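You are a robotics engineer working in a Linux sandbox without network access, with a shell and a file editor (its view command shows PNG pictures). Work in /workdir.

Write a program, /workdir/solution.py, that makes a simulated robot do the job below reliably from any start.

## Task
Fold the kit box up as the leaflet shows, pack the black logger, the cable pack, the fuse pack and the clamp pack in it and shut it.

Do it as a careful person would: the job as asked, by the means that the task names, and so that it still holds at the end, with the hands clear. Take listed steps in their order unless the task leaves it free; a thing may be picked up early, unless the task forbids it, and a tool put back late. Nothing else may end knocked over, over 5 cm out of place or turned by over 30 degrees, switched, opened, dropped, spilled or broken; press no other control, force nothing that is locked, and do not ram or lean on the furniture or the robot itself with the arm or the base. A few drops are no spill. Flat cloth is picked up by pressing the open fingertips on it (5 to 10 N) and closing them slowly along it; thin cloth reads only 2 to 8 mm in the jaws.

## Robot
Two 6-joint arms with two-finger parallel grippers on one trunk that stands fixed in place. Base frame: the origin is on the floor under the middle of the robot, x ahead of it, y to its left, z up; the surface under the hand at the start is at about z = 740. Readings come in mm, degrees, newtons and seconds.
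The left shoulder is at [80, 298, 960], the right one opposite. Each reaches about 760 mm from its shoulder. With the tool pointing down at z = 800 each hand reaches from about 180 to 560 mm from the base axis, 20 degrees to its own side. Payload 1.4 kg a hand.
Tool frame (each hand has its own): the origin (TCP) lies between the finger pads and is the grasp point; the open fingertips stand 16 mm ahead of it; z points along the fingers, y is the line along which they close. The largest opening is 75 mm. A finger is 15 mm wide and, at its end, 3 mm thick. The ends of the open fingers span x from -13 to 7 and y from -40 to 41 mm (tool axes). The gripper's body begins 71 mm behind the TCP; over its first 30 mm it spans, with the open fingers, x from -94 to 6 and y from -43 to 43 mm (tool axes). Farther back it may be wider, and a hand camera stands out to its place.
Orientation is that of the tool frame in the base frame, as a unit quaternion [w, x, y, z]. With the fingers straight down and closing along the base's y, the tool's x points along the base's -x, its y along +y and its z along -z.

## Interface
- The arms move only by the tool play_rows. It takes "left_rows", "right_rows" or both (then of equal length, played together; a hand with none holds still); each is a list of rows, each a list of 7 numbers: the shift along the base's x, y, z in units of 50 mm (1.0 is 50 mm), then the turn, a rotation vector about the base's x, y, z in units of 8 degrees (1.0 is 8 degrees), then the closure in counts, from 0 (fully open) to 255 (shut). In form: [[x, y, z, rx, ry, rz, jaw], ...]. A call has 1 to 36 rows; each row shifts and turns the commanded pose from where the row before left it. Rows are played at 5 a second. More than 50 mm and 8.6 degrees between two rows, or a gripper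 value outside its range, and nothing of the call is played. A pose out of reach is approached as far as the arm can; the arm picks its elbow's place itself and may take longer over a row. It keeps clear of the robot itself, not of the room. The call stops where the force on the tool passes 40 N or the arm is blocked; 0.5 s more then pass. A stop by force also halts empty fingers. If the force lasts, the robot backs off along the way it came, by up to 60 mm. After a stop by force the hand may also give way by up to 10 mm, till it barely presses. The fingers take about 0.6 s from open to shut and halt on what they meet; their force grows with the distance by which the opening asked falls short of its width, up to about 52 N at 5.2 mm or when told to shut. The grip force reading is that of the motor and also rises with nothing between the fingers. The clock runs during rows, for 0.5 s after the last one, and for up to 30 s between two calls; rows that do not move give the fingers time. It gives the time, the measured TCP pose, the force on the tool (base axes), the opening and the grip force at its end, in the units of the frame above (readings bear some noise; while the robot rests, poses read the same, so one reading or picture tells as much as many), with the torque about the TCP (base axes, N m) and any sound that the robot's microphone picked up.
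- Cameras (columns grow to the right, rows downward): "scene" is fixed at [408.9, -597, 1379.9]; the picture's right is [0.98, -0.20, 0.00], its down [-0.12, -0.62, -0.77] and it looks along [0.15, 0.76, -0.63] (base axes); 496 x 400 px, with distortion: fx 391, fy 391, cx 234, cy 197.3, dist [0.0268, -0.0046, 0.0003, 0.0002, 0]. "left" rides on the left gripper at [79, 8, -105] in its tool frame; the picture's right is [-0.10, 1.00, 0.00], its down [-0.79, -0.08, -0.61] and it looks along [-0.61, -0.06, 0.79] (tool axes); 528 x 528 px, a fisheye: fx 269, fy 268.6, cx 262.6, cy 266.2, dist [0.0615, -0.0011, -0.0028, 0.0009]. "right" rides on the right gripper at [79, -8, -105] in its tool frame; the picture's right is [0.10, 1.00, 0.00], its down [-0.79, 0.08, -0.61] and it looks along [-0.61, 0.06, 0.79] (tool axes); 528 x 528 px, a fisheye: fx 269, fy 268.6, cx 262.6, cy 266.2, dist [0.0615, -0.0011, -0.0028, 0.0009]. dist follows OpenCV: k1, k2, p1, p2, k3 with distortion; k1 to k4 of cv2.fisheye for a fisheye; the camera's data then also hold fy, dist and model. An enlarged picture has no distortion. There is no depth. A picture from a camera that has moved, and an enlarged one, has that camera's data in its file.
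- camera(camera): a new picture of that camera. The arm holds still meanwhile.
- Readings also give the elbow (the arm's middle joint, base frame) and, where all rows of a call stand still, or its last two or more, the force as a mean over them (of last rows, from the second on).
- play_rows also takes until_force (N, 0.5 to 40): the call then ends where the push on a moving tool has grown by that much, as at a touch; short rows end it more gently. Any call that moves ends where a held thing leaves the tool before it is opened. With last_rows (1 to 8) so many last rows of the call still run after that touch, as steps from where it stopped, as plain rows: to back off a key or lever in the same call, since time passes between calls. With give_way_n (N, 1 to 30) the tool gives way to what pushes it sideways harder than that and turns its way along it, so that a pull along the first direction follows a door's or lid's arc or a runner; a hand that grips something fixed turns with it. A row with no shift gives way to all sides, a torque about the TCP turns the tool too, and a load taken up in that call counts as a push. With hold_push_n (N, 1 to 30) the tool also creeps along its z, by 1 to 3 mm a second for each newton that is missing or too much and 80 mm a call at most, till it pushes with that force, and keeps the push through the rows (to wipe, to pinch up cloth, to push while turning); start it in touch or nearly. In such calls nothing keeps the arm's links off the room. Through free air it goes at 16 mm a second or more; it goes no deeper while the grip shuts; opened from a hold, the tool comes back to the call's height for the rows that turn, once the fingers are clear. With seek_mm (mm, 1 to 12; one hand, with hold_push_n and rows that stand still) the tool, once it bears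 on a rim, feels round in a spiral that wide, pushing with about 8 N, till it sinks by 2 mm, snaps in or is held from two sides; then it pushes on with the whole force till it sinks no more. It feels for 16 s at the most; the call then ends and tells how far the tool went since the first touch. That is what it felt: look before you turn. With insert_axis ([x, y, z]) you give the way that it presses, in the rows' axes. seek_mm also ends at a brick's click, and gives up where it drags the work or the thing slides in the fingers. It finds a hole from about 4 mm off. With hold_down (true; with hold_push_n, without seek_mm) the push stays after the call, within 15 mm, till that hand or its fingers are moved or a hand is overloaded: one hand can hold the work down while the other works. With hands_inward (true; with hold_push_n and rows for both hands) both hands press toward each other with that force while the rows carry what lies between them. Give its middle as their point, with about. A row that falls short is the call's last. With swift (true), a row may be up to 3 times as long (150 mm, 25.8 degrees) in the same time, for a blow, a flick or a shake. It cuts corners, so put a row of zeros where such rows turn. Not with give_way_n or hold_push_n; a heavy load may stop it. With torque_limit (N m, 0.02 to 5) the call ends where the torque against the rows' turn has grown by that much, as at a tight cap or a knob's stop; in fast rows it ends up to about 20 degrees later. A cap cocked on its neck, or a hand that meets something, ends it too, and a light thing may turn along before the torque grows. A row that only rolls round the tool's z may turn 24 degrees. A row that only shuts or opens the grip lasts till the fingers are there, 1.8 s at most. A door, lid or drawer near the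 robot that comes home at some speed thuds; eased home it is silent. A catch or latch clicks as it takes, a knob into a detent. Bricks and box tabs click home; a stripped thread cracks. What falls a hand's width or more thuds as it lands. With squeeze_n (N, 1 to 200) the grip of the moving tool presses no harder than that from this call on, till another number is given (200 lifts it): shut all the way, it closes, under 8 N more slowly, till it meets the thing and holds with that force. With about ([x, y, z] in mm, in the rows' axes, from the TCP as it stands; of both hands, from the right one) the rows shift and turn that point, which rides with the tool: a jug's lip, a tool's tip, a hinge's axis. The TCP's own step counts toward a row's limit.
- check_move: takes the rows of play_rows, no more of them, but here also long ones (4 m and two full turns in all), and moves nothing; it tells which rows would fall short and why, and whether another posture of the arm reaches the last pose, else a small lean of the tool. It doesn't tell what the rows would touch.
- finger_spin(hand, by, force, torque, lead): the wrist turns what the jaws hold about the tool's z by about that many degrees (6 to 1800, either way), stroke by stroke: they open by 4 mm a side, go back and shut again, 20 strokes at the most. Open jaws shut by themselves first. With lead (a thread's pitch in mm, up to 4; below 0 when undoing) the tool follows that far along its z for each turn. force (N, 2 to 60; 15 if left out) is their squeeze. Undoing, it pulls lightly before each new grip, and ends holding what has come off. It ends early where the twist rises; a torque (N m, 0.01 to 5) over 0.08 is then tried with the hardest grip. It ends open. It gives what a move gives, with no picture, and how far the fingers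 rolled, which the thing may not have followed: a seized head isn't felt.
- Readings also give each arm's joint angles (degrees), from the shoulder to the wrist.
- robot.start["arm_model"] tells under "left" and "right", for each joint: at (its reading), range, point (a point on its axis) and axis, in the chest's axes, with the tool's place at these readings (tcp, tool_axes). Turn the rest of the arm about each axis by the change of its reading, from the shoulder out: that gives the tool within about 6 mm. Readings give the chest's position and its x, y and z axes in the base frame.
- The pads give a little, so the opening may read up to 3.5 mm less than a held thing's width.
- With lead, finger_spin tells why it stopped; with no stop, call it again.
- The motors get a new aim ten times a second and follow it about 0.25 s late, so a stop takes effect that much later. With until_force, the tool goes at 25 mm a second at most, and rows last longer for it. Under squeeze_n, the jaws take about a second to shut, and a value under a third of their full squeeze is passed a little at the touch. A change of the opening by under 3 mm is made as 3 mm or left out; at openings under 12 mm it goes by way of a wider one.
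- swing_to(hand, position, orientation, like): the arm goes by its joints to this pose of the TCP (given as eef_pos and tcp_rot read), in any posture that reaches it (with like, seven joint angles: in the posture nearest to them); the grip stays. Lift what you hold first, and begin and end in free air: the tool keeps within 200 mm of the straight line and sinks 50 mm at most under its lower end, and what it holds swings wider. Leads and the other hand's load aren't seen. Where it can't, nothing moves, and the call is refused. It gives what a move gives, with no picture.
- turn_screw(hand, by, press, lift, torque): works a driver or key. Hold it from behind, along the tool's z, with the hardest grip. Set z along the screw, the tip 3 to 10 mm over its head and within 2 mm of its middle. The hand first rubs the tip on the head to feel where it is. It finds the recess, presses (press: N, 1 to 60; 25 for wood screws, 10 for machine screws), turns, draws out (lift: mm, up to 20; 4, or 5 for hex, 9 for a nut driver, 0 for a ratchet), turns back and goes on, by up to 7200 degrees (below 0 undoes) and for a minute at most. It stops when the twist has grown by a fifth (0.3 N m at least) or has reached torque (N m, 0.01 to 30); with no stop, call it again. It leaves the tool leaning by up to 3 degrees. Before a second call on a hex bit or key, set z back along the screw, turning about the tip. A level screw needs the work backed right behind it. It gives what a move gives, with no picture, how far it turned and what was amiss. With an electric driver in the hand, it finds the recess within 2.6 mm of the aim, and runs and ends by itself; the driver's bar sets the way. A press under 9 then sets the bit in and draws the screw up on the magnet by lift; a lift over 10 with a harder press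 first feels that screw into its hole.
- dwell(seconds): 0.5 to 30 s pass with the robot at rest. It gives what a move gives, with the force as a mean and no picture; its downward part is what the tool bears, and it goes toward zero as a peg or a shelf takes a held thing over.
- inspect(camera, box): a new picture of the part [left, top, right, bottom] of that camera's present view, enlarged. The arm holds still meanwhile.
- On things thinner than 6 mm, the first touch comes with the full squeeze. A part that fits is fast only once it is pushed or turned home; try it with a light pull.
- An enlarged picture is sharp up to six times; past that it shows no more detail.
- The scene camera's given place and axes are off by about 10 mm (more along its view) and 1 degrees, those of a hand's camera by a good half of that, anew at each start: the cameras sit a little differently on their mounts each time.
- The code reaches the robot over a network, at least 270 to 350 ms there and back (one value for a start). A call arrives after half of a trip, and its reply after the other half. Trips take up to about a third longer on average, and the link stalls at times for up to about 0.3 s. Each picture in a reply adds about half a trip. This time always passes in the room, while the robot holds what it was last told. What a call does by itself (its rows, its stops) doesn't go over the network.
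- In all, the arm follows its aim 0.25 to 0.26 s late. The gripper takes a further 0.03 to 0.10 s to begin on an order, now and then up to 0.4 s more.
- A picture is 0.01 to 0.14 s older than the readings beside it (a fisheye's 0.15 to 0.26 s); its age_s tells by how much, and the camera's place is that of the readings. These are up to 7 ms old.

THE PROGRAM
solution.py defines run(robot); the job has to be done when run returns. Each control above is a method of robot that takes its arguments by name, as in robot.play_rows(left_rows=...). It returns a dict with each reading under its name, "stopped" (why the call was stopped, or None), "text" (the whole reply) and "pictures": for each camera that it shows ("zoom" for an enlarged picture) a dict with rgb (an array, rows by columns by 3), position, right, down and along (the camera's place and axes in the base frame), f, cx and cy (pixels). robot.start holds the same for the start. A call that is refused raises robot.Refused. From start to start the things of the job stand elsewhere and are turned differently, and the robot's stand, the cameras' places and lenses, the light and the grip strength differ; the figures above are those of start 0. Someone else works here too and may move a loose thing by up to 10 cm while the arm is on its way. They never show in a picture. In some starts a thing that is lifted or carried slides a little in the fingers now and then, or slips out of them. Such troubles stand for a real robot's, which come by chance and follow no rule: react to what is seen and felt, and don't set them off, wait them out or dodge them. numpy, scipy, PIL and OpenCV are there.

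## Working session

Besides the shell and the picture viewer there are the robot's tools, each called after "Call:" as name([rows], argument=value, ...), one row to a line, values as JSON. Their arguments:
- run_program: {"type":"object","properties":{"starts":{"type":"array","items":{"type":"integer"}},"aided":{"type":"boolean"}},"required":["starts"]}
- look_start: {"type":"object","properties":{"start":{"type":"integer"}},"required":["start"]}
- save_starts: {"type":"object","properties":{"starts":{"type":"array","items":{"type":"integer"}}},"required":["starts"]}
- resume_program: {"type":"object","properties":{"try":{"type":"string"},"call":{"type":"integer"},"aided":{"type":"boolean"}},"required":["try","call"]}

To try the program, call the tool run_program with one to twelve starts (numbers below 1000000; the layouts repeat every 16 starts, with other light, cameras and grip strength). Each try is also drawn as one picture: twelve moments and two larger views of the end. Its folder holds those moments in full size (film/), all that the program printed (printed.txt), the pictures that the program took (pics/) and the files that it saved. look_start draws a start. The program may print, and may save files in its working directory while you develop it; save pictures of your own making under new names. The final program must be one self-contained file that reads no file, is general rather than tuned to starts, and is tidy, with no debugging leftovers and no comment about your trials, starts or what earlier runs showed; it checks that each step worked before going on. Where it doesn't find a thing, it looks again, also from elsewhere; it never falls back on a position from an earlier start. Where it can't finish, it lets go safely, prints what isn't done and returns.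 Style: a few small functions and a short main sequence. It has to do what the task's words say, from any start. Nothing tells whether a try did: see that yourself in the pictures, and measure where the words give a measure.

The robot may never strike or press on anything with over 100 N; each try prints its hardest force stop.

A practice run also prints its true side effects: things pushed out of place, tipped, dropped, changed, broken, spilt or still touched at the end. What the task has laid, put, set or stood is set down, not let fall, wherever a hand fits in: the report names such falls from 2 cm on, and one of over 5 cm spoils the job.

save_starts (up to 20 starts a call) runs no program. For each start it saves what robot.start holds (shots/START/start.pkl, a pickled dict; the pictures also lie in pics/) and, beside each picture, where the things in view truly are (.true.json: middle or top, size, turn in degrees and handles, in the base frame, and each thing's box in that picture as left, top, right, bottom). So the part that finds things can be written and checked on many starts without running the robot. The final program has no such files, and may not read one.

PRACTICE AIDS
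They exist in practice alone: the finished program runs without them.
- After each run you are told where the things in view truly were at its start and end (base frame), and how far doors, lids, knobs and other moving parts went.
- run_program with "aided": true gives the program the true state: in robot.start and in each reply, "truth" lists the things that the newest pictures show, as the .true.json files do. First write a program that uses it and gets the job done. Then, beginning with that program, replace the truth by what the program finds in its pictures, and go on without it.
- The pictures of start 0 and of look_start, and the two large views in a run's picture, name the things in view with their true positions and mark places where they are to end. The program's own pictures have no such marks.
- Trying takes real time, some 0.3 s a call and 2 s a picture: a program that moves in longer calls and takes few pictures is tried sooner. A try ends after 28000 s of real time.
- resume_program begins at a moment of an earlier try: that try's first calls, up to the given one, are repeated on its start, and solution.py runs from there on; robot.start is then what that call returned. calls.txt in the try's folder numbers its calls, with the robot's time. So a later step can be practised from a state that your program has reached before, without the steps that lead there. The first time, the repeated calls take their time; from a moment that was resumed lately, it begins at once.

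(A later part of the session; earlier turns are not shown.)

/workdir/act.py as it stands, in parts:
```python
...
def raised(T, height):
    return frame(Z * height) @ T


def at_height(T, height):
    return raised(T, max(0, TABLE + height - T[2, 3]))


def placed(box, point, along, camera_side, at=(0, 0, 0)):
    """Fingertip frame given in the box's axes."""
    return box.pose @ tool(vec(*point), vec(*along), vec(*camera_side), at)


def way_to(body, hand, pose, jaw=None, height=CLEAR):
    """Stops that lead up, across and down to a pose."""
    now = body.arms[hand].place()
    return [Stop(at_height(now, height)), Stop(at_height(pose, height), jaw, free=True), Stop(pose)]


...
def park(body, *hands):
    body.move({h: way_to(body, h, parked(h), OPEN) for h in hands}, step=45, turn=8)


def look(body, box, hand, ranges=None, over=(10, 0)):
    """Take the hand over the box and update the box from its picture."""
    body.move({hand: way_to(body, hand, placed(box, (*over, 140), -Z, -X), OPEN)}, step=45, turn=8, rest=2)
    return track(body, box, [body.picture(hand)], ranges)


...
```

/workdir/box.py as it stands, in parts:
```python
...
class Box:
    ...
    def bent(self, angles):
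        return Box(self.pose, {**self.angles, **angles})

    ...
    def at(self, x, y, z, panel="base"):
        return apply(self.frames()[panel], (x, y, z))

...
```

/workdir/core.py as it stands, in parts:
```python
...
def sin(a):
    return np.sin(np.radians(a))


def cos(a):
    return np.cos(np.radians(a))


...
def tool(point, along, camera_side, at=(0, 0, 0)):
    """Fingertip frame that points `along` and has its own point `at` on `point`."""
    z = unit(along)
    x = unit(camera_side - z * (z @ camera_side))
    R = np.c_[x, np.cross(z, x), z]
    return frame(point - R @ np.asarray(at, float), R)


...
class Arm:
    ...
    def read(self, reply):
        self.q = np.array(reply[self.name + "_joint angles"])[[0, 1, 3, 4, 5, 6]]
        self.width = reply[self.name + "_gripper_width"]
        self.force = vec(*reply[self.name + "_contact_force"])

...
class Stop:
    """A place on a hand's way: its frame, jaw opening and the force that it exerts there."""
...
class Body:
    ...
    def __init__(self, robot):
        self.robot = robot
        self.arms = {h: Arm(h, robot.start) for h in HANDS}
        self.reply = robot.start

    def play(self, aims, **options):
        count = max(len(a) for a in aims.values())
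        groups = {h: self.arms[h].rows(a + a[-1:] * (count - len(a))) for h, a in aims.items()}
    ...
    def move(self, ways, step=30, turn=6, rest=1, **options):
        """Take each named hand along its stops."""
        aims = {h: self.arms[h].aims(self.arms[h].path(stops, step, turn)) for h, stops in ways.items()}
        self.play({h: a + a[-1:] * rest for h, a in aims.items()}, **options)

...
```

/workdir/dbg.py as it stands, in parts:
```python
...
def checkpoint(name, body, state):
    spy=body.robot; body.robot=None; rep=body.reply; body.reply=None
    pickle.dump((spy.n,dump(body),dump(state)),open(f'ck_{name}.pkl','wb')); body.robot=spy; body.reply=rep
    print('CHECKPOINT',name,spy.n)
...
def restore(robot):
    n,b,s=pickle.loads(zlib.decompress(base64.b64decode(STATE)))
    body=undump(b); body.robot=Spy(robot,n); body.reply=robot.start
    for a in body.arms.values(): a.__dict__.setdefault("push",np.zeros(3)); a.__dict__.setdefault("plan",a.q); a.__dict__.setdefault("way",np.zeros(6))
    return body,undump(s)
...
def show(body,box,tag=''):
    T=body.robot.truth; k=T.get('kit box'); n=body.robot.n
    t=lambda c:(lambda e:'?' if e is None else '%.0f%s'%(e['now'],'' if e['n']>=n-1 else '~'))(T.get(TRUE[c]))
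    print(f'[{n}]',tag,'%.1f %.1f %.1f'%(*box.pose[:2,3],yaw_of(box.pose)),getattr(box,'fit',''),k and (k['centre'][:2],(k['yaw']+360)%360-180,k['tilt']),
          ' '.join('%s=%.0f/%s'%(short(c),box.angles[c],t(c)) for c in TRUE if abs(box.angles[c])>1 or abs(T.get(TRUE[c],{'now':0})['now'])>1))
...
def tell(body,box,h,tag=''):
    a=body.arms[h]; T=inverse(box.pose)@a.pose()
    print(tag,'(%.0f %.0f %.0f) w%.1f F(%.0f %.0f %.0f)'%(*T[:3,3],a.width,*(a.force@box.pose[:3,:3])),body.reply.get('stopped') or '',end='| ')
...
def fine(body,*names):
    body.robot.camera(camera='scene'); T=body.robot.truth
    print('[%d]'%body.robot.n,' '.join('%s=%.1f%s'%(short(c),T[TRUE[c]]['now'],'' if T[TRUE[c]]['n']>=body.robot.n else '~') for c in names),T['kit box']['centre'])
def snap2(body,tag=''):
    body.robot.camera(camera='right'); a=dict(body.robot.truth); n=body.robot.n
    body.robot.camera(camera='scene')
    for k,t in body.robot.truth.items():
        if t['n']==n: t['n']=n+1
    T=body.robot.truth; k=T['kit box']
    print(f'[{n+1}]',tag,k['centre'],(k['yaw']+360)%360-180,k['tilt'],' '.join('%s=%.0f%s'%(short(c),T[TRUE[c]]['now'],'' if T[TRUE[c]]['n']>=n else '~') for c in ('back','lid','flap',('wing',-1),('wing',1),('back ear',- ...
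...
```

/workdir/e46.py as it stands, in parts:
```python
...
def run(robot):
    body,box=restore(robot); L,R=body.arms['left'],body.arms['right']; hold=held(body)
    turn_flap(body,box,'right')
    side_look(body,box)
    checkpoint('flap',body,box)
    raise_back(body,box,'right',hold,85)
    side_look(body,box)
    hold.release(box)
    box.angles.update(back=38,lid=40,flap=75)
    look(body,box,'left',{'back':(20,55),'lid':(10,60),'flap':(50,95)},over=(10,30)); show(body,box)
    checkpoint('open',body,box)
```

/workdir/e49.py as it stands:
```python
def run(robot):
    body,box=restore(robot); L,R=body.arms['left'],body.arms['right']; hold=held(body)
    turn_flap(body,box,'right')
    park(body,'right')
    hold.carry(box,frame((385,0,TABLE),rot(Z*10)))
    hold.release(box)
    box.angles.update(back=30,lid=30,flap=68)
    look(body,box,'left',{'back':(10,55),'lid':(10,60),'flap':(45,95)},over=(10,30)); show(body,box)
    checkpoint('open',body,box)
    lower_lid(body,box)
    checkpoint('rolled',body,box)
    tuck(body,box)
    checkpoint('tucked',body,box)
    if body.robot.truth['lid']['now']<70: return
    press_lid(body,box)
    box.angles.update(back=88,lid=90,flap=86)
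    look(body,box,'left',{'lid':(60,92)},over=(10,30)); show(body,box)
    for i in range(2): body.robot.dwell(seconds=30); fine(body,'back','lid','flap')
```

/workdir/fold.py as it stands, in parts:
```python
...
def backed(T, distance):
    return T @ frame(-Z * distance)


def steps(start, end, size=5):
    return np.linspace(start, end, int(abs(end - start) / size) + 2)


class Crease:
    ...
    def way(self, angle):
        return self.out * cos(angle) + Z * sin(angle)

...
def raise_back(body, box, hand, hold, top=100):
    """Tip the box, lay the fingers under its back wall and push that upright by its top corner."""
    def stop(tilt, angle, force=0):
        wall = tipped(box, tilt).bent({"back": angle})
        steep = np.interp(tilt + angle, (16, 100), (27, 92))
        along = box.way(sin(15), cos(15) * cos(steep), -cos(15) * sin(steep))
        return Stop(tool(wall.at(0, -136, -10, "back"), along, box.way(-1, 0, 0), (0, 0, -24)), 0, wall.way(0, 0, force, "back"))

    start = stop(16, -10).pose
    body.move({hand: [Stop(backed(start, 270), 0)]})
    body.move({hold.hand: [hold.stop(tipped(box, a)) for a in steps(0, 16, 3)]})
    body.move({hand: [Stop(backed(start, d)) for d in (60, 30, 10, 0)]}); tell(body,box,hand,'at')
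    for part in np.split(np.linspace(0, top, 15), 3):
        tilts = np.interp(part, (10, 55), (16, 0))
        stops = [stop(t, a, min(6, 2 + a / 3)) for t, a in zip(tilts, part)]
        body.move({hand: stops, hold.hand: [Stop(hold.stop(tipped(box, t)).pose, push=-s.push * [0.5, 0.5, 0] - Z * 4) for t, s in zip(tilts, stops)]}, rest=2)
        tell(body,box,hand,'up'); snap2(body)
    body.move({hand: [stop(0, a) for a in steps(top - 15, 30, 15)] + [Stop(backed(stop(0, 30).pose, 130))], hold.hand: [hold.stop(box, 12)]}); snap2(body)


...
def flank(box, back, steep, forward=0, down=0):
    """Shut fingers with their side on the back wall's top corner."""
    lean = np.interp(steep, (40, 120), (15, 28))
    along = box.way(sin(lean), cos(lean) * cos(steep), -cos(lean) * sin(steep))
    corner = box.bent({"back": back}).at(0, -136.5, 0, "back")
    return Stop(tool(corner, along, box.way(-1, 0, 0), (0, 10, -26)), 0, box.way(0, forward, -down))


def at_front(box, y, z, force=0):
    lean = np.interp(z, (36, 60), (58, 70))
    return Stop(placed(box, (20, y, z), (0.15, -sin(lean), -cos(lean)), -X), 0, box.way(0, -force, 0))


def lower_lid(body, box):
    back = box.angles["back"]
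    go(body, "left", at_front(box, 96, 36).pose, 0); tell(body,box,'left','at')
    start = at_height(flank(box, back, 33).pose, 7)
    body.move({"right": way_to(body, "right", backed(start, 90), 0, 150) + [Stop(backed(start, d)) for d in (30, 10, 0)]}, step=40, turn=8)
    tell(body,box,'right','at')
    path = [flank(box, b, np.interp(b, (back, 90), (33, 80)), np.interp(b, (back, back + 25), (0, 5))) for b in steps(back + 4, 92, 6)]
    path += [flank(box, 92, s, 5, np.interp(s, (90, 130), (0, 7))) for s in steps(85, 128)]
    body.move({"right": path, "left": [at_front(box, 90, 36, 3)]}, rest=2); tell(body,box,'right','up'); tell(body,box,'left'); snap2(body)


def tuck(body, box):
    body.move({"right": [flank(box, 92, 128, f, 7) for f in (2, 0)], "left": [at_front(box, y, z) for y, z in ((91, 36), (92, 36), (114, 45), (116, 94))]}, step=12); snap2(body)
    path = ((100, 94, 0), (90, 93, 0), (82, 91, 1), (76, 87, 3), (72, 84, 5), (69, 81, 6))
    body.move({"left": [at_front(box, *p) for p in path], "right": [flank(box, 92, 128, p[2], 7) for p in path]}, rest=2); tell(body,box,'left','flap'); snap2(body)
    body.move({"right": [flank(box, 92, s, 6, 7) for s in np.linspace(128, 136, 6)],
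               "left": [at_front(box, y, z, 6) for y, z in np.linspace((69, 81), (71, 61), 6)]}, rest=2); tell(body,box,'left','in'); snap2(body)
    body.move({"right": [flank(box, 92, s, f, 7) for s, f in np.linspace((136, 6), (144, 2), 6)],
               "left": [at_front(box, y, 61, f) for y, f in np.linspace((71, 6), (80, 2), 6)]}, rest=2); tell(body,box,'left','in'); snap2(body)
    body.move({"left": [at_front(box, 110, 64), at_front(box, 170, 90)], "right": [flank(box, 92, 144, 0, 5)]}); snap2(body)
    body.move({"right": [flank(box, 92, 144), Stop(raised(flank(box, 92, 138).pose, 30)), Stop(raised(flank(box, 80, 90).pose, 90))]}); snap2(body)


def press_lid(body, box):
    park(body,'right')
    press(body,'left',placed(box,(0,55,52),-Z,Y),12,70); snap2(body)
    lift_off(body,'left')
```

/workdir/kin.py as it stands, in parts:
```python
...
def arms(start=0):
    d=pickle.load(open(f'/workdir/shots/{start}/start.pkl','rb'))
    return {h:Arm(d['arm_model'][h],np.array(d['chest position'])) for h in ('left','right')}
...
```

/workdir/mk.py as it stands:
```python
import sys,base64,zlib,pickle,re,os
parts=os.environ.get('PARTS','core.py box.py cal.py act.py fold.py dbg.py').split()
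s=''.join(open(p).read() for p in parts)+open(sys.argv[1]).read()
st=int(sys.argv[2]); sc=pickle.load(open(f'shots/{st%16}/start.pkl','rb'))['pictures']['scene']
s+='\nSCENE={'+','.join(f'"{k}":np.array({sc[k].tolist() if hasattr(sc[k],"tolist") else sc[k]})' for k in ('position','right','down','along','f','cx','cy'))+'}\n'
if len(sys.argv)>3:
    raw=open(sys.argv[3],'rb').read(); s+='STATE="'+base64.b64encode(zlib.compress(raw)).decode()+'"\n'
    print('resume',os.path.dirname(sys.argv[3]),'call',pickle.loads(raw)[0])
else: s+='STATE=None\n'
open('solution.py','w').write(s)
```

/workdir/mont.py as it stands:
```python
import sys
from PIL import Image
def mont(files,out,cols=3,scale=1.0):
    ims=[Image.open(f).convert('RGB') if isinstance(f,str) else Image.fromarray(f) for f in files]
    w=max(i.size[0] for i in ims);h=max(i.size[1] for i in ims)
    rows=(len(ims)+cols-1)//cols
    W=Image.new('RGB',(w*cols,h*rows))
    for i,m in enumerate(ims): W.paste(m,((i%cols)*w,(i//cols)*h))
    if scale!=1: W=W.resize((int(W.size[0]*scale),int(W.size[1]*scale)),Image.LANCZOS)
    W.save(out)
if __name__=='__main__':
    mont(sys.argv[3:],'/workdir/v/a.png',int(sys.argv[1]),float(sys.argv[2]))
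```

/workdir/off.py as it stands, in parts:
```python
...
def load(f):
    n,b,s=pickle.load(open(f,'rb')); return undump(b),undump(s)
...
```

```bash
cd /workdir && python3 - <<'E'
s=open('fold.py').read()
s=s.replace('''    start = at_height(flank(box, back, 33).pose, 7)
    body.move({"right": way_to(body, "right", backed(start, 90), 0, 150)''','''    start = at_height(flank(box, back - 8, 36).pose, 7)
    body.move({"right": way_to(body, "right", backed(start, 140), 0, 200)''')
s=s.replace("np.interp(b, (back, 90), (33, 80)), np.interp(b, (back, back + 25), (0, 5))) for b in steps(back + 4, 92, 6)]","np.interp(b, (back - 8, 90), (36, 80)), np.interp(b, (back, back + 25), (0, 5))) for b in steps(back, 92, 6)]")
s=s.replace('''    body.move({hand: [Stop(backed(start, 270), 0)]})
''','''    body.move({hand: way_to(body, hand, backed(start, 270), 0, 230)}, step=45, turn=8)
''')
open('fold.py','w').write(s)
s=open('e49.py').read()
s=s.replace("    park(body,'right')\n","    raise_back(body,box,'right',hold,85)\n    park(body,'right')\n").replace("back=30,lid=30","back=39,lid=37")
s=s.replace("    checkpoint('rolled',body,box)\n","    checkpoint('rolled',body,box)\n    if body.robot.truth['back wall']['now']<80: return\n")
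open('e49.py','w').write(s)
E
python3 mk.py e49.py 13 runs/076_start13/ck_wings.pkl
```

```text
resume runs/076_start13 call 300
```

Call:
resume_program(try="076_start13", call=300, aided=true)

```text
start 13: the program crashed; ended at 835 s after 44 calls; force stops 0; side effects: kit box flap is still touched; kit box lid is still touched; picture: runs/084_start13/film.png
truly, at the start (base frame, mm): kit box middle [443.0, 120.0, 741.0], turned -173.0 degrees; black logger middle [343.0, -296.0, 749.0], turned 59.0 degrees; kit box inside top [443.0, 119.0, 743.0], turned -173.0 degrees; cable pack middle [537.0, -328.0, 749.0], turned 2.0 degrees; fuse pack middle [352.0, 429.0, 748.0], turned 20.0 degrees; clamp pack middle [482.0, 400.0, 749.0], turned -171.0 degrees; kit box right front ear middle [315.0, 218.0, 741.0], turned to -0.0 degrees (shut 90.0, open 0.0); kit box right side middle [328.0, 107.0, 741.0], turned to 0.0 degrees (shut 90.0, open 0.0); kit box right back ear middle [341.0, -3.0, 741.0], turned to 0.0 degrees (shut 90.0, open 0.0); kit box right lid wing middle [364.0, -111.0, 741.0], turned to 0.0 degrees (shut 90.0, open 0.0); kit box front wall middle [430.0, 231.0, 741.0], turned to -0.0 degrees (shut 90.0, open 0.0); kit box wall top middle [427.0, 258.0, 741.0], turned to -0.0 degrees (shut 90.0, open 0.0); kit box inner wall middle [423.0, 286.0, 741.0], turned to -0.0 degrees (shut 90.0, open 0.0); kit box back wall middle [456.0, 10.0, 741.0], turned to -0.0 degrees (shut 90.0, open 0.0); kit box lid middle [468.0, -96.0, 741.0], turned to 0.0 degrees (shut 90.0, open 0.0); kit box lid flap middle [480.0, -196.0, 741.0], turned to 0.0 degrees (shut 90.0, open 0.0)
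truly, at the end (base frame, mm): kit box middle [398.0, -1.0, 741.0], turned -177.0 degrees; black logger middle [343.0, -296.0, 749.0], turned 59.0 degrees; kit box inside top [398.0, -2.0, 743.0], turned -177.0 degrees; cable pack middle [537.0, -328.0, 749.0], turned 2.0 degrees; fuse pack middle [352.0, 429.0, 748.0], turned 20.0 degrees; clamp pack middle [482.0, 400.0, 749.0], turned -171.0 degrees; kit box lid flap middle [394.0, 76.0, 811.0], turned to 77.9 degrees (shut 90.0, open 0.0); kit box wall top middle [393.0, 83.0, 791.0], turned to 88.7 degrees (shut 90.0, open 0.0); kit box back wall middle [403.0, -89.0, 766.0], turned to 86.1 degrees (shut 90.0, open 0.0); kit box front wall middle [393.0, 86.0, 766.0], turned to 89.4 degrees (shut 90.0, open 0.0); kit box inner wall middle [394.0, 79.0, 767.0], turned to 90.4 degrees (shut 90.0, open 0.0); kit box right back ear middle [339.0, -88.0, 766.0], turned to 89.3 degrees (shut 90.0, open 0.0); kit box left back ear middle [467.0, -80.0, 766.0], turned to 89.3 degrees (shut 90.0, open 0.0); kit box right front ear middle [331.0, 79.0, 766.0], turned to 89.6 degrees (shut 90.0, open 0.0); kit box lid middle [399.0, -11.0, 810.0], turned to 80.0 degrees (shut 90.0, open 0.0); kit box left lid wing middle [486.0, 1.0, 792.0], turned to 87.5 degrees (shut 90.0, open 0.0)
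truly, parts that move: kit box right front ear turns from 90 (shut) to 0 (open) degrees: -0 at the start, -0 to 90 on the way, 89.6 at the end; kit box right side turns from 90 (shut) to 0 (open) degrees: 0 at the start, 0 to 89.6 on the way, 89.4 at the end; kit box right back ear turns from 90 (shut) to 0 (open) degrees: 0 at the start, 0 to 90.9 on the way, 89.3 at the end; kit box right lid wing turns from 90 (shut) to 0 (open) degrees: 0 at the start, 0 to 87.6 on the way, 87.6 at the end; kit box front wall turns from 90 (shut) to 0 (open) degrees: -0 at the start, -0 to 90.5 on the way, 89.4 at the end; kit box wall top turns from 90 (shut) to 0 (open) degrees: -0 at the start, -0 to 90.1 on the way, 88.7 at the end; kit box inner wall turns from 90 (shut) to 0 (open) degrees: -0 at the start, -0 to 90.6 on the way, 90.4 at the end; kit box back wall turns from 90 (shut) to 0 (open) degrees: -0 at the start, -0 to 90.5 on the way, 86.1 at the end
| [333]  [398.0, 0.0, 741.0] 4.0 0 back=90 lid=69 flap=65 w-=88 w+=86~ be-=91 be+=90
CHECKPOINT rolled 333
[336]  [398.0, 0.0, 741.0] 4.0 0 back=90 lid=70 flap=65 w-=88 w+=86~ be-=91 be+=90
flap (26 70 89) w0.0 F(-1 7 4) | [339]  [398.0, 0.0, 741.0] 4.0 0 back=88 lid=78 flap=85 w-=88~ w+=88 be-=91 be+=89
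in (27 67 89) w0.0 F(-1 10 10) | [342]  [398.0, -1.0, 741.0] 3.0 0 back=86 lid=80 flap=80 w-=88~ w+=88 be-=89 be+=89
TEXT 343 ['left hand out of reach, approached as far as the arm can: row 5 (row 5: the arm would meet the other arm; short by 5.0 mm and 0.0 '] []
Traceback (most recent call last):
  File "solution.py", line 1205, in run
    tuck(body,box)
    ~~~~^^^^^^^^^^
  File "solution.py", line 1072, in tuck
    body.move({"right": [flank(box, 92, s, f, 7) for s, f in np.linspace((136, 6), (144, 2), 6)],
    ~~~~~~~~~^^^^^^^^^^^^^^^^^^^^^^^^^^^^^^^^^^^^^^^^^^^^^^^^^^^^^^^^^^^^^^^^^^^^^^^^^^^^^^^^^^^^
  File "solution.py", line 274, in move
    self.play({h: a + a[-1:] * rest for h, a in aims.items()}, **options)
    ~~~~~~~~~^^^^^^^^^^^^^^^^^^^^^^^^^^^^^^^^^^^^^^^^^^^^^^^^^^^^^^^^^^^^
  File "solution.py", line 268, in play
    self.resync(hand)
    ~~~~~~~~~~~^^^^^^
  File "solution.py", line 280, in resync
    self.reply = self.robot.swing_to(hand=hand, position=tcp[:3, 3].tolist(), like=self.reply[hand + "_joint angles"],
                 ~~~~~~~~~~~~~~~~~~~^^^^^^^^^^^^^^^^^^^^^^^^^^^^^^^^^^^^^^^^^^^^^^^^^^^^^^^^^^^^^^^^^^^^^^^^^^^^^^^^^^
  File "solution.py", line 1093, in g
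    s.n+=1; r=f(**kw); s.note(r)
              ~^^^^^^
Refused: it found no way there; nothing moved
```

```bash
cd /workdir && python3 - <<'E'
s=open('fold.py').read()
s=s.replace("lean = np.interp(steep, (40, 120), (15, 28))","lean = np.interp(steep, (60, 120), (15, 42))")
a=s.index("def at_front"); b=s.index("def lower_lid")
s=s[:a]+'''def at_front(box, y, z, force=0):
    return Stop(placed(box, (20, y, z), (0.05, -sin(36), -cos(36)), -X), 0, box.way(0, -force, 0))


'''+s[b:]
s=s.replace("for s in steps(85, 128)]","for s in steps(85, 124)]").replace("at_front(box, 96, 36)","at_front(box, 98, 30)").replace("at_front(box, 90, 36, 3)","at_front(box, 91, 30, 3)")
a=s.index("def tuck"); b=s.index("def press_lid")
s=s[:a]+'''def tuck(body, box):
    body.move({"right": [flank(box, 92, 124, f, 7) for f in (2, 0)], "left": [at_front(box, y, z) for y, z in ((92, 30), (98, 34), (98, 46), (96, 60))]}, step=12); tell(body,box,'left','up'); snap2(body)
    path = ((90, 60, 0), (85, 60, 1), (80, 60, 3), (75, 60, 4), (70, 60, 5))
    body.move({"left": [at_front(box, *p) for p in path], "right": [flank(box, 92, 124, p[2], 7) for p in path]}, rest=2); tell(body,box,'left','flap'); snap2(body)
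    body.move({"right": [flank(box, 92, s, 5, 10) for s in np.linspace(124, 133, 6)]}, rest=2); tell(body,box,'left','in'); snap2(body)
    body.move({"right": [flank(box, 92, s, f, 10) for s, f in np.linspace((133, 5), (139, 2), 5)],
               "left": [at_front(box, y, 60, f) for y, f in np.linspace((70, 5), (80, 1), 5)]}, rest=2); tell(body,box,'left','in'); snap2(body)
    body.move({"left": [at_front(box, 100, 66), at_front(box, 170, 110)], "right": [flank(box, 92, 139, 0, 7)]}); snap2(body)
    body.move({"right": [flank(box, 92, 139), Stop(raised(flank(box, 92, 134).pose, 30)), Stop(raised(flank(box, 80, 90).pose, 90))]}); snap2(body)


'''+s[b:]
open('fold.py','w').write(s)
s=open('core.py').read()
s=s.replace('''        self.reply = self.robot.swing_to(hand=hand, position=tcp[:3, 3].tolist(), like=self.reply[hand + "_joint angles"],
                                         orientation=np.roll(Rotation.from_matrix(tcp[:3, :3]).as_quat(), 1).tolist())
''','''        try:
            self.reply = self.robot.swing_to(hand=hand, position=tcp[:3, 3].tolist(), like=self.reply[hand + "_joint angles"],
                                             orientation=np.roll(Rotation.from_matrix(tcp[:3, :3]).as_quat(), 1).tolist())
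        except self.robot.Refused:
            self.unsure.add(hand)
''').replace("        self.reply = robot.start\n\n    def play","        self.reply = robot.start\n        self.unsure = set()\n\n    def play")
open('core.py','w').write(s)
s=open('dbg.py').read()
s=s.replace("body.reply=robot.start\n","body.reply=robot.start; body.unsure=set()\n",1)
open('dbg.py','w').write(s)
E
cat > e50.py <<'E'
def run(robot):
    body,box=restore(robot); L,R=body.arms['left'],body.arms['right']
    lower_lid(body,box)
    checkpoint('rolled',body,box)
    if body.robot.truth['back wall']['now']<80: return
    tuck(body,box)
    checkpoint('tucked',body,box)
    if body.robot.truth['lid']['now']<70: return
    press_lid(body,box)
    box.angles.update(back=88,lid=90,flap=86)
    look(body,box,'left',{'lid':(60,92)},over=(10,30)); show(body,box)
    for i in range(2): body.robot.dwell(seconds=30); fine(body,'back','lid','flap')
E
grep -a CHECKPOINT runs/084_start13/printed.txt; grep -a -B3 'CHECKPOINT open' runs/084_start13/printed.txt | cut -c1-250; python3 mk.py e50.py 13 runs/084_start13/ck_open.pkl
```

```text
CHECKPOINT open 328
CHECKPOINT rolled 333
up (11 -86 35) w0.0 F(-3 -5 1) | [320]  [406.0, 88.0, 741.0] -1.0 0 back=87 lid=44 flap=65~ w-=88~ w+=86 be-=91 be+=89
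[323]  [406.0, 88.0, 741.0] -1.0 0 back=40 lid=51 flap=65~ w-=88 w+=86~ be-=91 be+=89~
[328]  386.1 4.2 9.4 (87, 174) ([389.0, 2.0], 9.0, 0) front=88/89 top=85/89 inner=90/90 back=19/40~ lid=33/51 flap=69/65 s-=90/89 fe-=90/90 be-=86/91~ w-=88/88 s+=88/89 fe+=90/90~ be+=90/87~ w+=88/86
CHECKPOINT open 328
resume runs/084_start13 call 328
```

Call:
resume_program(try="084_start13", call=328, aided=true)

```text
start 13: the program ran to its end; ended at 840 s after 23 calls; force stops 0; side effects: none; picture: runs/085_start13/film.png
truly, at the start (base frame, mm): kit box middle [443.0, 120.0, 741.0], turned -173.0 degrees; black logger middle [343.0, -296.0, 749.0], turned 59.0 degrees; kit box inside top [443.0, 119.0, 743.0], turned -173.0 degrees; cable pack middle [537.0, -328.0, 749.0], turned 2.0 degrees; fuse pack middle [352.0, 429.0, 748.0], turned 20.0 degrees; clamp pack middle [482.0, 400.0, 749.0], turned -171.0 degrees; kit box right front ear middle [315.0, 218.0, 741.0], turned to -0.0 degrees (shut 90.0, open 0.0); kit box right side middle [328.0, 107.0, 741.0], turned to 0.0 degrees (shut 90.0, open 0.0); kit box right back ear middle [341.0, -3.0, 741.0], turned to 0.0 degrees (shut 90.0, open 0.0); kit box right lid wing middle [364.0, -111.0, 741.0], turned to 0.0 degrees (shut 90.0, open 0.0); kit box front wall middle [430.0, 231.0, 741.0], turned to -0.0 degrees (shut 90.0, open 0.0); kit box wall top middle [427.0, 258.0, 741.0], turned to -0.0 degrees (shut 90.0, open 0.0); kit box inner wall middle [423.0, 286.0, 741.0], turned to -0.0 degrees (shut 90.0, open 0.0); kit box back wall middle [456.0, 10.0, 741.0], turned to -0.0 degrees (shut 90.0, open 0.0); kit box lid middle [468.0, -96.0, 741.0], turned to 0.0 degrees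 (shut 90.0, open 0.0); kit box lid flap middle [480.0, -196.0, 741.0], turned to 0.0 degrees (shut 90.0, open 0.0)
truly, at the end (base frame, mm): kit box middle [391.0, -1.0, 741.0], turned -174.0 degrees; black logger middle [343.0, -296.0, 749.0], turned 59.0 degrees; kit box inside top [391.0, -3.0, 743.0], turned -174.0 degrees; cable pack middle [537.0, -328.0, 749.0], turned 2.0 degrees; fuse pack middle [352.0, 429.0, 748.0], turned 20.0 degrees; clamp pack middle [482.0, 400.0, 749.0], turned -171.0 degrees; kit box lid middle [400.0, -90.0, 858.0], turned to 56.4 degrees (shut 90.0, open 0.0); kit box left lid wing middle [486.0, -62.0, 854.0], turned to 85.6 degrees (shut 90.0, open 0.0); kit box lid flap middle [395.0, -44.0, 941.0], turned to 51.3 degrees (shut 90.0, open 0.0); kit box right lid wing middle [310.0, -80.0, 854.0], turned to 87.7 degrees (shut 90.0, open 0.0); kit box back wall middle [401.0, -102.0, 761.0], turned to 52.9 degrees (shut 90.0, open 0.0); kit box wall top middle [382.0, 82.0, 791.0], turned to 88.5 degrees (shut 90.0, open 0.0); kit box left back ear middle [463.0, -79.0, 766.0], turned to 87.2 degrees (shut 90.0, open 0.0); kit box right back ear middle [335.0, -91.0, 766.0], turned to 88.9 degrees (shut 90.0, open 0.0); kit box front wall middle [382.0, 85.0, 766.0], turned to 89.4 degrees (shut 90.0, open 0.0); kit box inner wall middle [383.0, 78.0, 767.0], turned to 90.6 degrees (shut 90.0, open 0.0)
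truly, parts that move: kit box right front ear turns from 90 (shut) to 0 (open) degrees: -0 at the start, -0 to 90 on the way, 89.6 at the end; kit box right side turns from 90 (shut) to 0 (open) degrees: 0 at the start, 0 to 89.6 on the way, 89.4 at the end; kit box right back ear turns from 90 (shut) to 0 (open) degrees: 0 at the start, 0 to 90.9 on the way, 88.9 at the end; kit box right lid wing turns from 90 (shut) to 0 (open) degrees: 0 at the start, 0 to 87.7 on the way, 87.7 at the end; kit box front wall turns from 90 (shut) to 0 (open) degrees: -0 at the start, -0 to 90.5 on the way, 89.4 at the end; kit box wall top turns from 90 (shut) to 0 (open) degrees: -0 at the start, -0 to 90.1 on the way, 88.5 at the end; kit box inner wall turns from 90 (shut) to 0 (open) degrees: -0 at the start, -0 to 90.6 on the way, 90.6 at the end; kit box back wall turns from 90 (shut) to 0 (open) degrees: -0 at the start, -0 to 90.5 on the way, 52.9 at the end
at (20 101 29) w0.0 F(0 1 1) | at (4 -122 7) w0.0 F(-3 -1 1) | up (11 -103 41) w0.0 F(-4 -5 7) |  (25 87 35) w0.0 F(-2 3 2) | [333]  [390.0, -2.0, 741.0] 6.0 0 back=90 lid=70 flap=65 w-=88~ w+=87 be-=91 be+=90
CHECKPOINT rolled 333
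up (20 98 61) w0.0 F(0 1 -1) | [336]  [390.0, -2.0, 741.0] 6.0 0 back=90 lid=71 flap=65 w-=88~ w+=87 be-=91 be+=90
flap (17 77 54) w0.0 F(-4 6 0) | [339]  [390.0, -2.0, 741.0] 6.0 0 back=90 lid=71 flap=88 w-=88~ w+=87 be-=91 be+=90
in (19 76 55) w0.0 F(-3 6 0) | [342]  [391.0, -2.0, 741.0] 6.0 0 back=90 lid=70 flap=89 w-=88~ w+=87 be-=91 be+=90
in (21 92 52) w0.0 F(4 1 -5) | [345]  [391.0, -2.0, 741.0] 6.0 0 back=86 lid=79 flap=58 w-=88~ w+=88 be-=89 be+=89
[348]  [390.0, -2.0, 741.0] 6.0 0 back=88 lid=89 flap=37 w-=88 w+=88 be-=89 be+=89
[351]  [391.0, -1.0, 741.0] 6.0 0 back=53 lid=56 flap=51 w-=88 w+=86 be-=89 be+=87
CHECKPOINT tucked 351
```

```bash
cd /workdir && cat > e51.py <<'E'
def flank(box, back, steep, forward=0, down=0, lean=22):
    along = box.way(sin(lean), cos(lean) * cos(steep), -cos(lean) * sin(steep))
    corner = box.bent({"back": back}).at(0, -136.5, 0, "back")
    return Stop(tool(corner, along, box.way(-1, 0, 0), (0, 10, -26)), 0, box.way(0, forward, -down))
def at_front(box, y, z, force=0):
    lean = np.interp(z, (36, 60), (58, 70))
    return Stop(placed(box, (15, y, z), (0.15, -sin(lean), -cos(lean)), -X), 0, box.way(0, -force, 0))
def run(robot):
    body,box=restore(robot); L,R=body.arms['left'],body.arms['right']
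    F=lambda: fine(body,'back','lid','flap')
    body.move({"left": [at_front(box, y, z) for y, z in ((104, 45), (106, 80), (90, 82), (78, 80), (68, 78))]}, step=8, rest=2)
    body.move({"right": [flank(box, 92, s, 3, 7) for s in np.linspace(129, 137, 6)],
               "left": [at_front(box, y, z) for y, z in np.linspace((68, 78), (72, 58), 6)]}, rest=2); F()
    body.move({"left": [at_front(box, 110, 70), at_front(box, 190, 90)],"right":[flank(box, 92, 138, 0, 8)]}); F()
    for s,l in ((143,25),(147,28),(151,31),(154,33)):
        body.move({"right": [flank(box, 92, s, 0, 14,l)]}, rest=2); tell(body,box,'right'); F()
    for s,d in ((150,8),(147,3),(144,1),(140,0),(135,0),(128,0)):
        body.move({"right": [flank(box, 92, s, 0, d,30)]}, rest=2); tell(body,box,'right'); F()
    body.move({"right": [Stop(raised(flank(box, 90, 125,0,0,30).pose, 40))]}); F()
    body.robot.dwell(seconds=20); F()
E
python3 mk.py e51.py 13 runs/079_start13/ck_rolled.pkl
```

```text
resume runs/079_start13 call 345
```

Call:
resume_program(try="079_start13", call=345, aided=true)

```text
start 13: the program ran to its end; ended at 894 s after 29 calls; force stops 0; side effects: none; picture: runs/086_start13/film.png
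truly, at the start (base frame, mm): kit box middle [443.0, 120.0, 741.0], turned -173.0 degrees; black logger middle [343.0, -296.0, 749.0], turned 59.0 degrees; kit box inside top [443.0, 119.0, 743.0], turned -173.0 degrees; cable pack middle [537.0, -328.0, 749.0], turned 2.0 degrees; fuse pack middle [352.0, 429.0, 748.0], turned 20.0 degrees; clamp pack middle [482.0, 400.0, 749.0], turned -171.0 degrees; kit box right front ear middle [315.0, 218.0, 741.0], turned to -0.0 degrees (shut 90.0, open 0.0); kit box right side middle [328.0, 107.0, 741.0], turned to 0.0 degrees (shut 90.0, open 0.0); kit box right back ear middle [341.0, -3.0, 741.0], turned to 0.0 degrees (shut 90.0, open 0.0); kit box right lid wing middle [364.0, -111.0, 741.0], turned to 0.0 degrees (shut 90.0, open 0.0); kit box front wall middle [430.0, 231.0, 741.0], turned to -0.0 degrees (shut 90.0, open 0.0); kit box wall top middle [427.0, 258.0, 741.0], turned to -0.0 degrees (shut 90.0, open 0.0); kit box inner wall middle [423.0, 286.0, 741.0], turned to -0.0 degrees (shut 90.0, open 0.0); kit box back wall middle [456.0, 10.0, 741.0], turned to -0.0 degrees (shut 90.0, open 0.0); kit box lid middle [468.0, -96.0, 741.0], turned to 0.0 degrees (shut 90.0, open 0.0); kit box lid flap middle [480.0, -196.0, 741.0], turned to 0.0 degrees (shut 90.0, open 0.0)
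truly, at the end (base frame, mm): kit box middle [394.0, -4.0, 741.0], turned -175.0 degrees; black logger middle [343.0, -296.0, 749.0], turned 59.0 degrees; kit box inside top [394.0, -5.0, 743.0], turned -175.0 degrees; cable pack middle [537.0, -328.0, 749.0], turned 2.0 degrees; clamp pack middle [482.0, 400.0, 749.0], turned -171.0 degrees; kit box back wall middle [401.0, -91.0, 766.0], turned to 87.5 degrees (shut 90.0, open 0.0); kit box left back ear middle [465.0, -82.0, 766.0], turned to 89.4 degrees (shut 90.0, open 0.0); kit box right back ear middle [337.0, -92.0, 766.0], turned to 89.4 degrees (shut 90.0, open 0.0); kit box lid middle [395.0, -11.0, 787.0], turned to 94.7 degrees (shut 90.0, open 0.0); kit box wall top middle [388.0, 80.0, 791.0], turned to 88.2 degrees (shut 90.0, open 0.0); kit box front wall middle [387.0, 83.0, 766.0], turned to 89.4 degrees (shut 90.0, open 0.0); kit box left lid wing middle [482.0, -1.0, 768.0], turned to 87.9 degrees (shut 90.0, open 0.0); kit box inner wall middle [388.0, 76.0, 767.0], turned to 91.0 degrees (shut 90.0, open 0.0); kit box right lid wing middle [307.0, -15.0, 768.0], turned to 87.9 degrees (shut 90.0, open 0.0); kit box left side middle [486.0, 4.0, 766.0], turned to 89.7 degrees (shut 90.0, open 0.0); kit box lid flap middle [388.0, 71.0, 764.0], turned to 85.0 degrees (shut 90.0, open 0.0)
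truly, parts that move: kit box right front ear turns from 90 (shut) to 0 (open) degrees: -0 at the start, -0 to -0 on the way, -0 at the end; kit box right side turns from 90 (shut) to 0 (open) degrees: 0 at the start, 0 to 89.6 on the way, 89.6 at the end; kit box right back ear turns from 90 (shut) to 0 (open) degrees: 0 at the start, 0 to 90.8 on the way, 89.4 at the end; kit box right lid wing turns from 90 (shut) to 0 (open) degrees: 0 at the start, 0 to 87.9 on the way, 87.9 at the end; kit box front wall turns from 90 (shut) to 0 (open) degrees: -0 at the start, -0 to 90.5 on the way, 89.4 at the end; kit box wall top turns from 90 (shut) to 0 (open) degrees: -0 at the start, -0 to 88.3 on the way, 88.2 at the end; kit box inner wall turns from 90 (shut) to 0 (open) degrees: -0 at the start, -0 to 91 on the way, 91 at the end; kit box back wall turns from 90 (shut) to 0 (open) degrees: -0 at the start, -0 to 90.5 on the way, 87.5 at the end
[348] back=90.1 lid=77.9 flap=106.6 [394.0, -3.0, 741.0]
[350] back=87.3 lid=82.2 flap=92.5 [394.0, -3.0, 741.0]
 (6 -111 44) w0.0 F(-1 -1 13) | [352] back=87.0 lid=88.1 flap=90.1 [394.0, -3.0, 741.0]
 (8 -110 46) w0.0 F(2 3 16) | [354] back=87.4 lid=93.7 flap=86.0 [394.0, -3.0, 741.0]
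 (10 -110 48) w0.0 F(1 2 16) | [356] back=87.5 lid=94.8 flap=84.9 [394.0, -4.0, 741.0]
 (12 -108 54) w0.0 F(1 0 16) | [358] back=87.5 lid=94.8 flap=84.9 [394.0, -4.0, 741.0]
 (9 -112 49) w0.0 F(-1 -1 4) | [360] back=87.6 lid=94.8 flap=85.0 [394.0, -4.0, 741.0]
 (11 -112 49) w0.0 F(1 4 0) | [362] back=87.6 lid=94.8 flap=85.0 [394.0, -4.0, 741.0]
 (10 -112 48) w0.0 F(2 3 -0) | [364] back=87.5 lid=94.7 flap=85.0 [394.0, -4.0, 741.0]
 (13 -110 47) w0.0 F(3 3 -1) | [366] back=87.5 lid=94.7 flap=85.0 [394.0, -4.0, 741.0]
 (12 -109 44) w0.0 F(2 4 -1) | [368] back=87.5 lid=94.7 flap=85.0 [394.0, -4.0, 741.0]
 (13 -108 42) w0.0 F(3 3 -1) | [370] back=87.5 lid=94.7 flap=85.0 [394.0, -4.0, 741.0]
[372] back=87.5 lid=94.7 flap=85.0 [394.0, -4.0, 741.0]
[374] back=87.5 lid=94.7 flap=85.0 [394.0, -4.0, 741.0]
```

```bash
cd /workdir
cat > a22.py <<'E'
import json,glob,numpy as np
for s in range(16):
    T={}
    for f in glob.glob(f'shots/{s}/pics/*.true.json'):
        for t in json.load(open(f))['things']: T[t['name']]=t
    k=T['kit box']; out=f"{s:2d} box {k['centre'][0]:.0f},{k['centre'][1]:.0f},{(k['yaw']+360)%360-180:.0f} |"
    for n in ('black logger','cable pack','fuse pack','clamp pack'):
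        if n not in T: out+=' ? |'; continue
        t=T[n]; x,y=t['centre'][:2]; j=np.array([60,300*np.sign(y)]); d=np.array([x,y])-j
        rel=(t['yaw']-np.degrees(np.arctan2(d[1],d[0]))+90)%180-90
        out+=f" {x:.0f},{y:.0f} r{np.linalg.norm(d):.0f} a{rel:.0f} |"
    print(out,[n for n in T if not n.startswith('kit box') and n not in ('black logger','cable pack','fuse pack','clamp pack')])
E
python3 a22.py; python3 mont.py 4 0.62 $(for s in 0 3 4 5 6 7 8 9 10 11 14 15; do echo shots/$s/pics/000_scene.png; done)
```

```text
 0 box 523,170,7 | 376,-225 r325 a-49 | 596,-217 r542 a11 | 368,373 r317 a13 | 637,454 r597 a-10 | []
 1 box 454,86,-8 | 383,-314 r323 a-23 | 532,-316 r472 a5 | 395,336 r337 a-67 | 639,270 r580 a-55 | []
 2 box 436,92,19 | 360,-265 r302 a-68 | 669,-349 r611 a-11 | 467,374 r414 a-83 | 586,285 r526 a-26 | []
 3 box 416,49,-48 | 327,-356 r273 a-3 | 573,-333 r514 a4 | 496,299 r436 a-15 | 359,284 r299 a59 | []
 4 box 344,240,16 | 242,-141 r242 a49 | 452,-201 r404 a-27 | 381,515 r386 a-73 | 204,436 r198 a-31 | []
 5 box 400,219,21 | 360,-154 r334 a17 | 561,-184 r514 a11 | 475,432 r435 a-6 | 317,485 r317 a76 | []
 6 box 346,183,-27 | 345,-209 r299 a-41 | 532,-251 r475 a-12 | 247,402 r213 a75 | 343,458 r324 a-14 | []
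 7 box 419,97,-32 | 368,-261 r310 a-15 | 264,-296 r204 a-2 | 284,385 r240 a-3 | 298,290 r238 a5 | []
 8 box 458,143,-6 | 324,-292 r264 a-67 | 586,-237 r530 a46 | 287,111 r295 a-71 | 430,415 r387 a-18 | []
 9 box 352,188,-7 | 377,-212 r329 a0 | 495,-160 r457 a-87 | 430,445 r397 a-25 | 474,512 r465 a-28 | []
10 box 409,162,-12 | 234,-200 r201 a-16 | 545,-220 r492 a-12 | 255,391 r215 a-45 | 416,453 r387 a-52 | []
11 box 473,58,-9 | 418,-344 r361 a54 | 549,-354 r492 a-1 | 401,353 r345 a53 | 647,337 r588 a-87 | []
12 box 343,138,9 | 287,-247 r233 a-56 | 540,-244 r483 a15 | 481,389 r430 a77 | 361,420 r324 a40 | []
13 box 443,120,7 | 343,-296 r283 a58 | 537,-328 r478 a5 | 352,429 r319 a-4 | 482,400 r434 a-4 | []
14 box 500,137,-4 | 328,-218 r280 a-76 | 552,-274 r493 a11 | 358,442 r330 a22 | 553,472 r522 a-53 | []
15 box 444,173,-21 | 351,-225 r301 a-25 | 567,-149 r529 a20 | 365,394 r319 a62 | 549,433 r507 a55 | []
```

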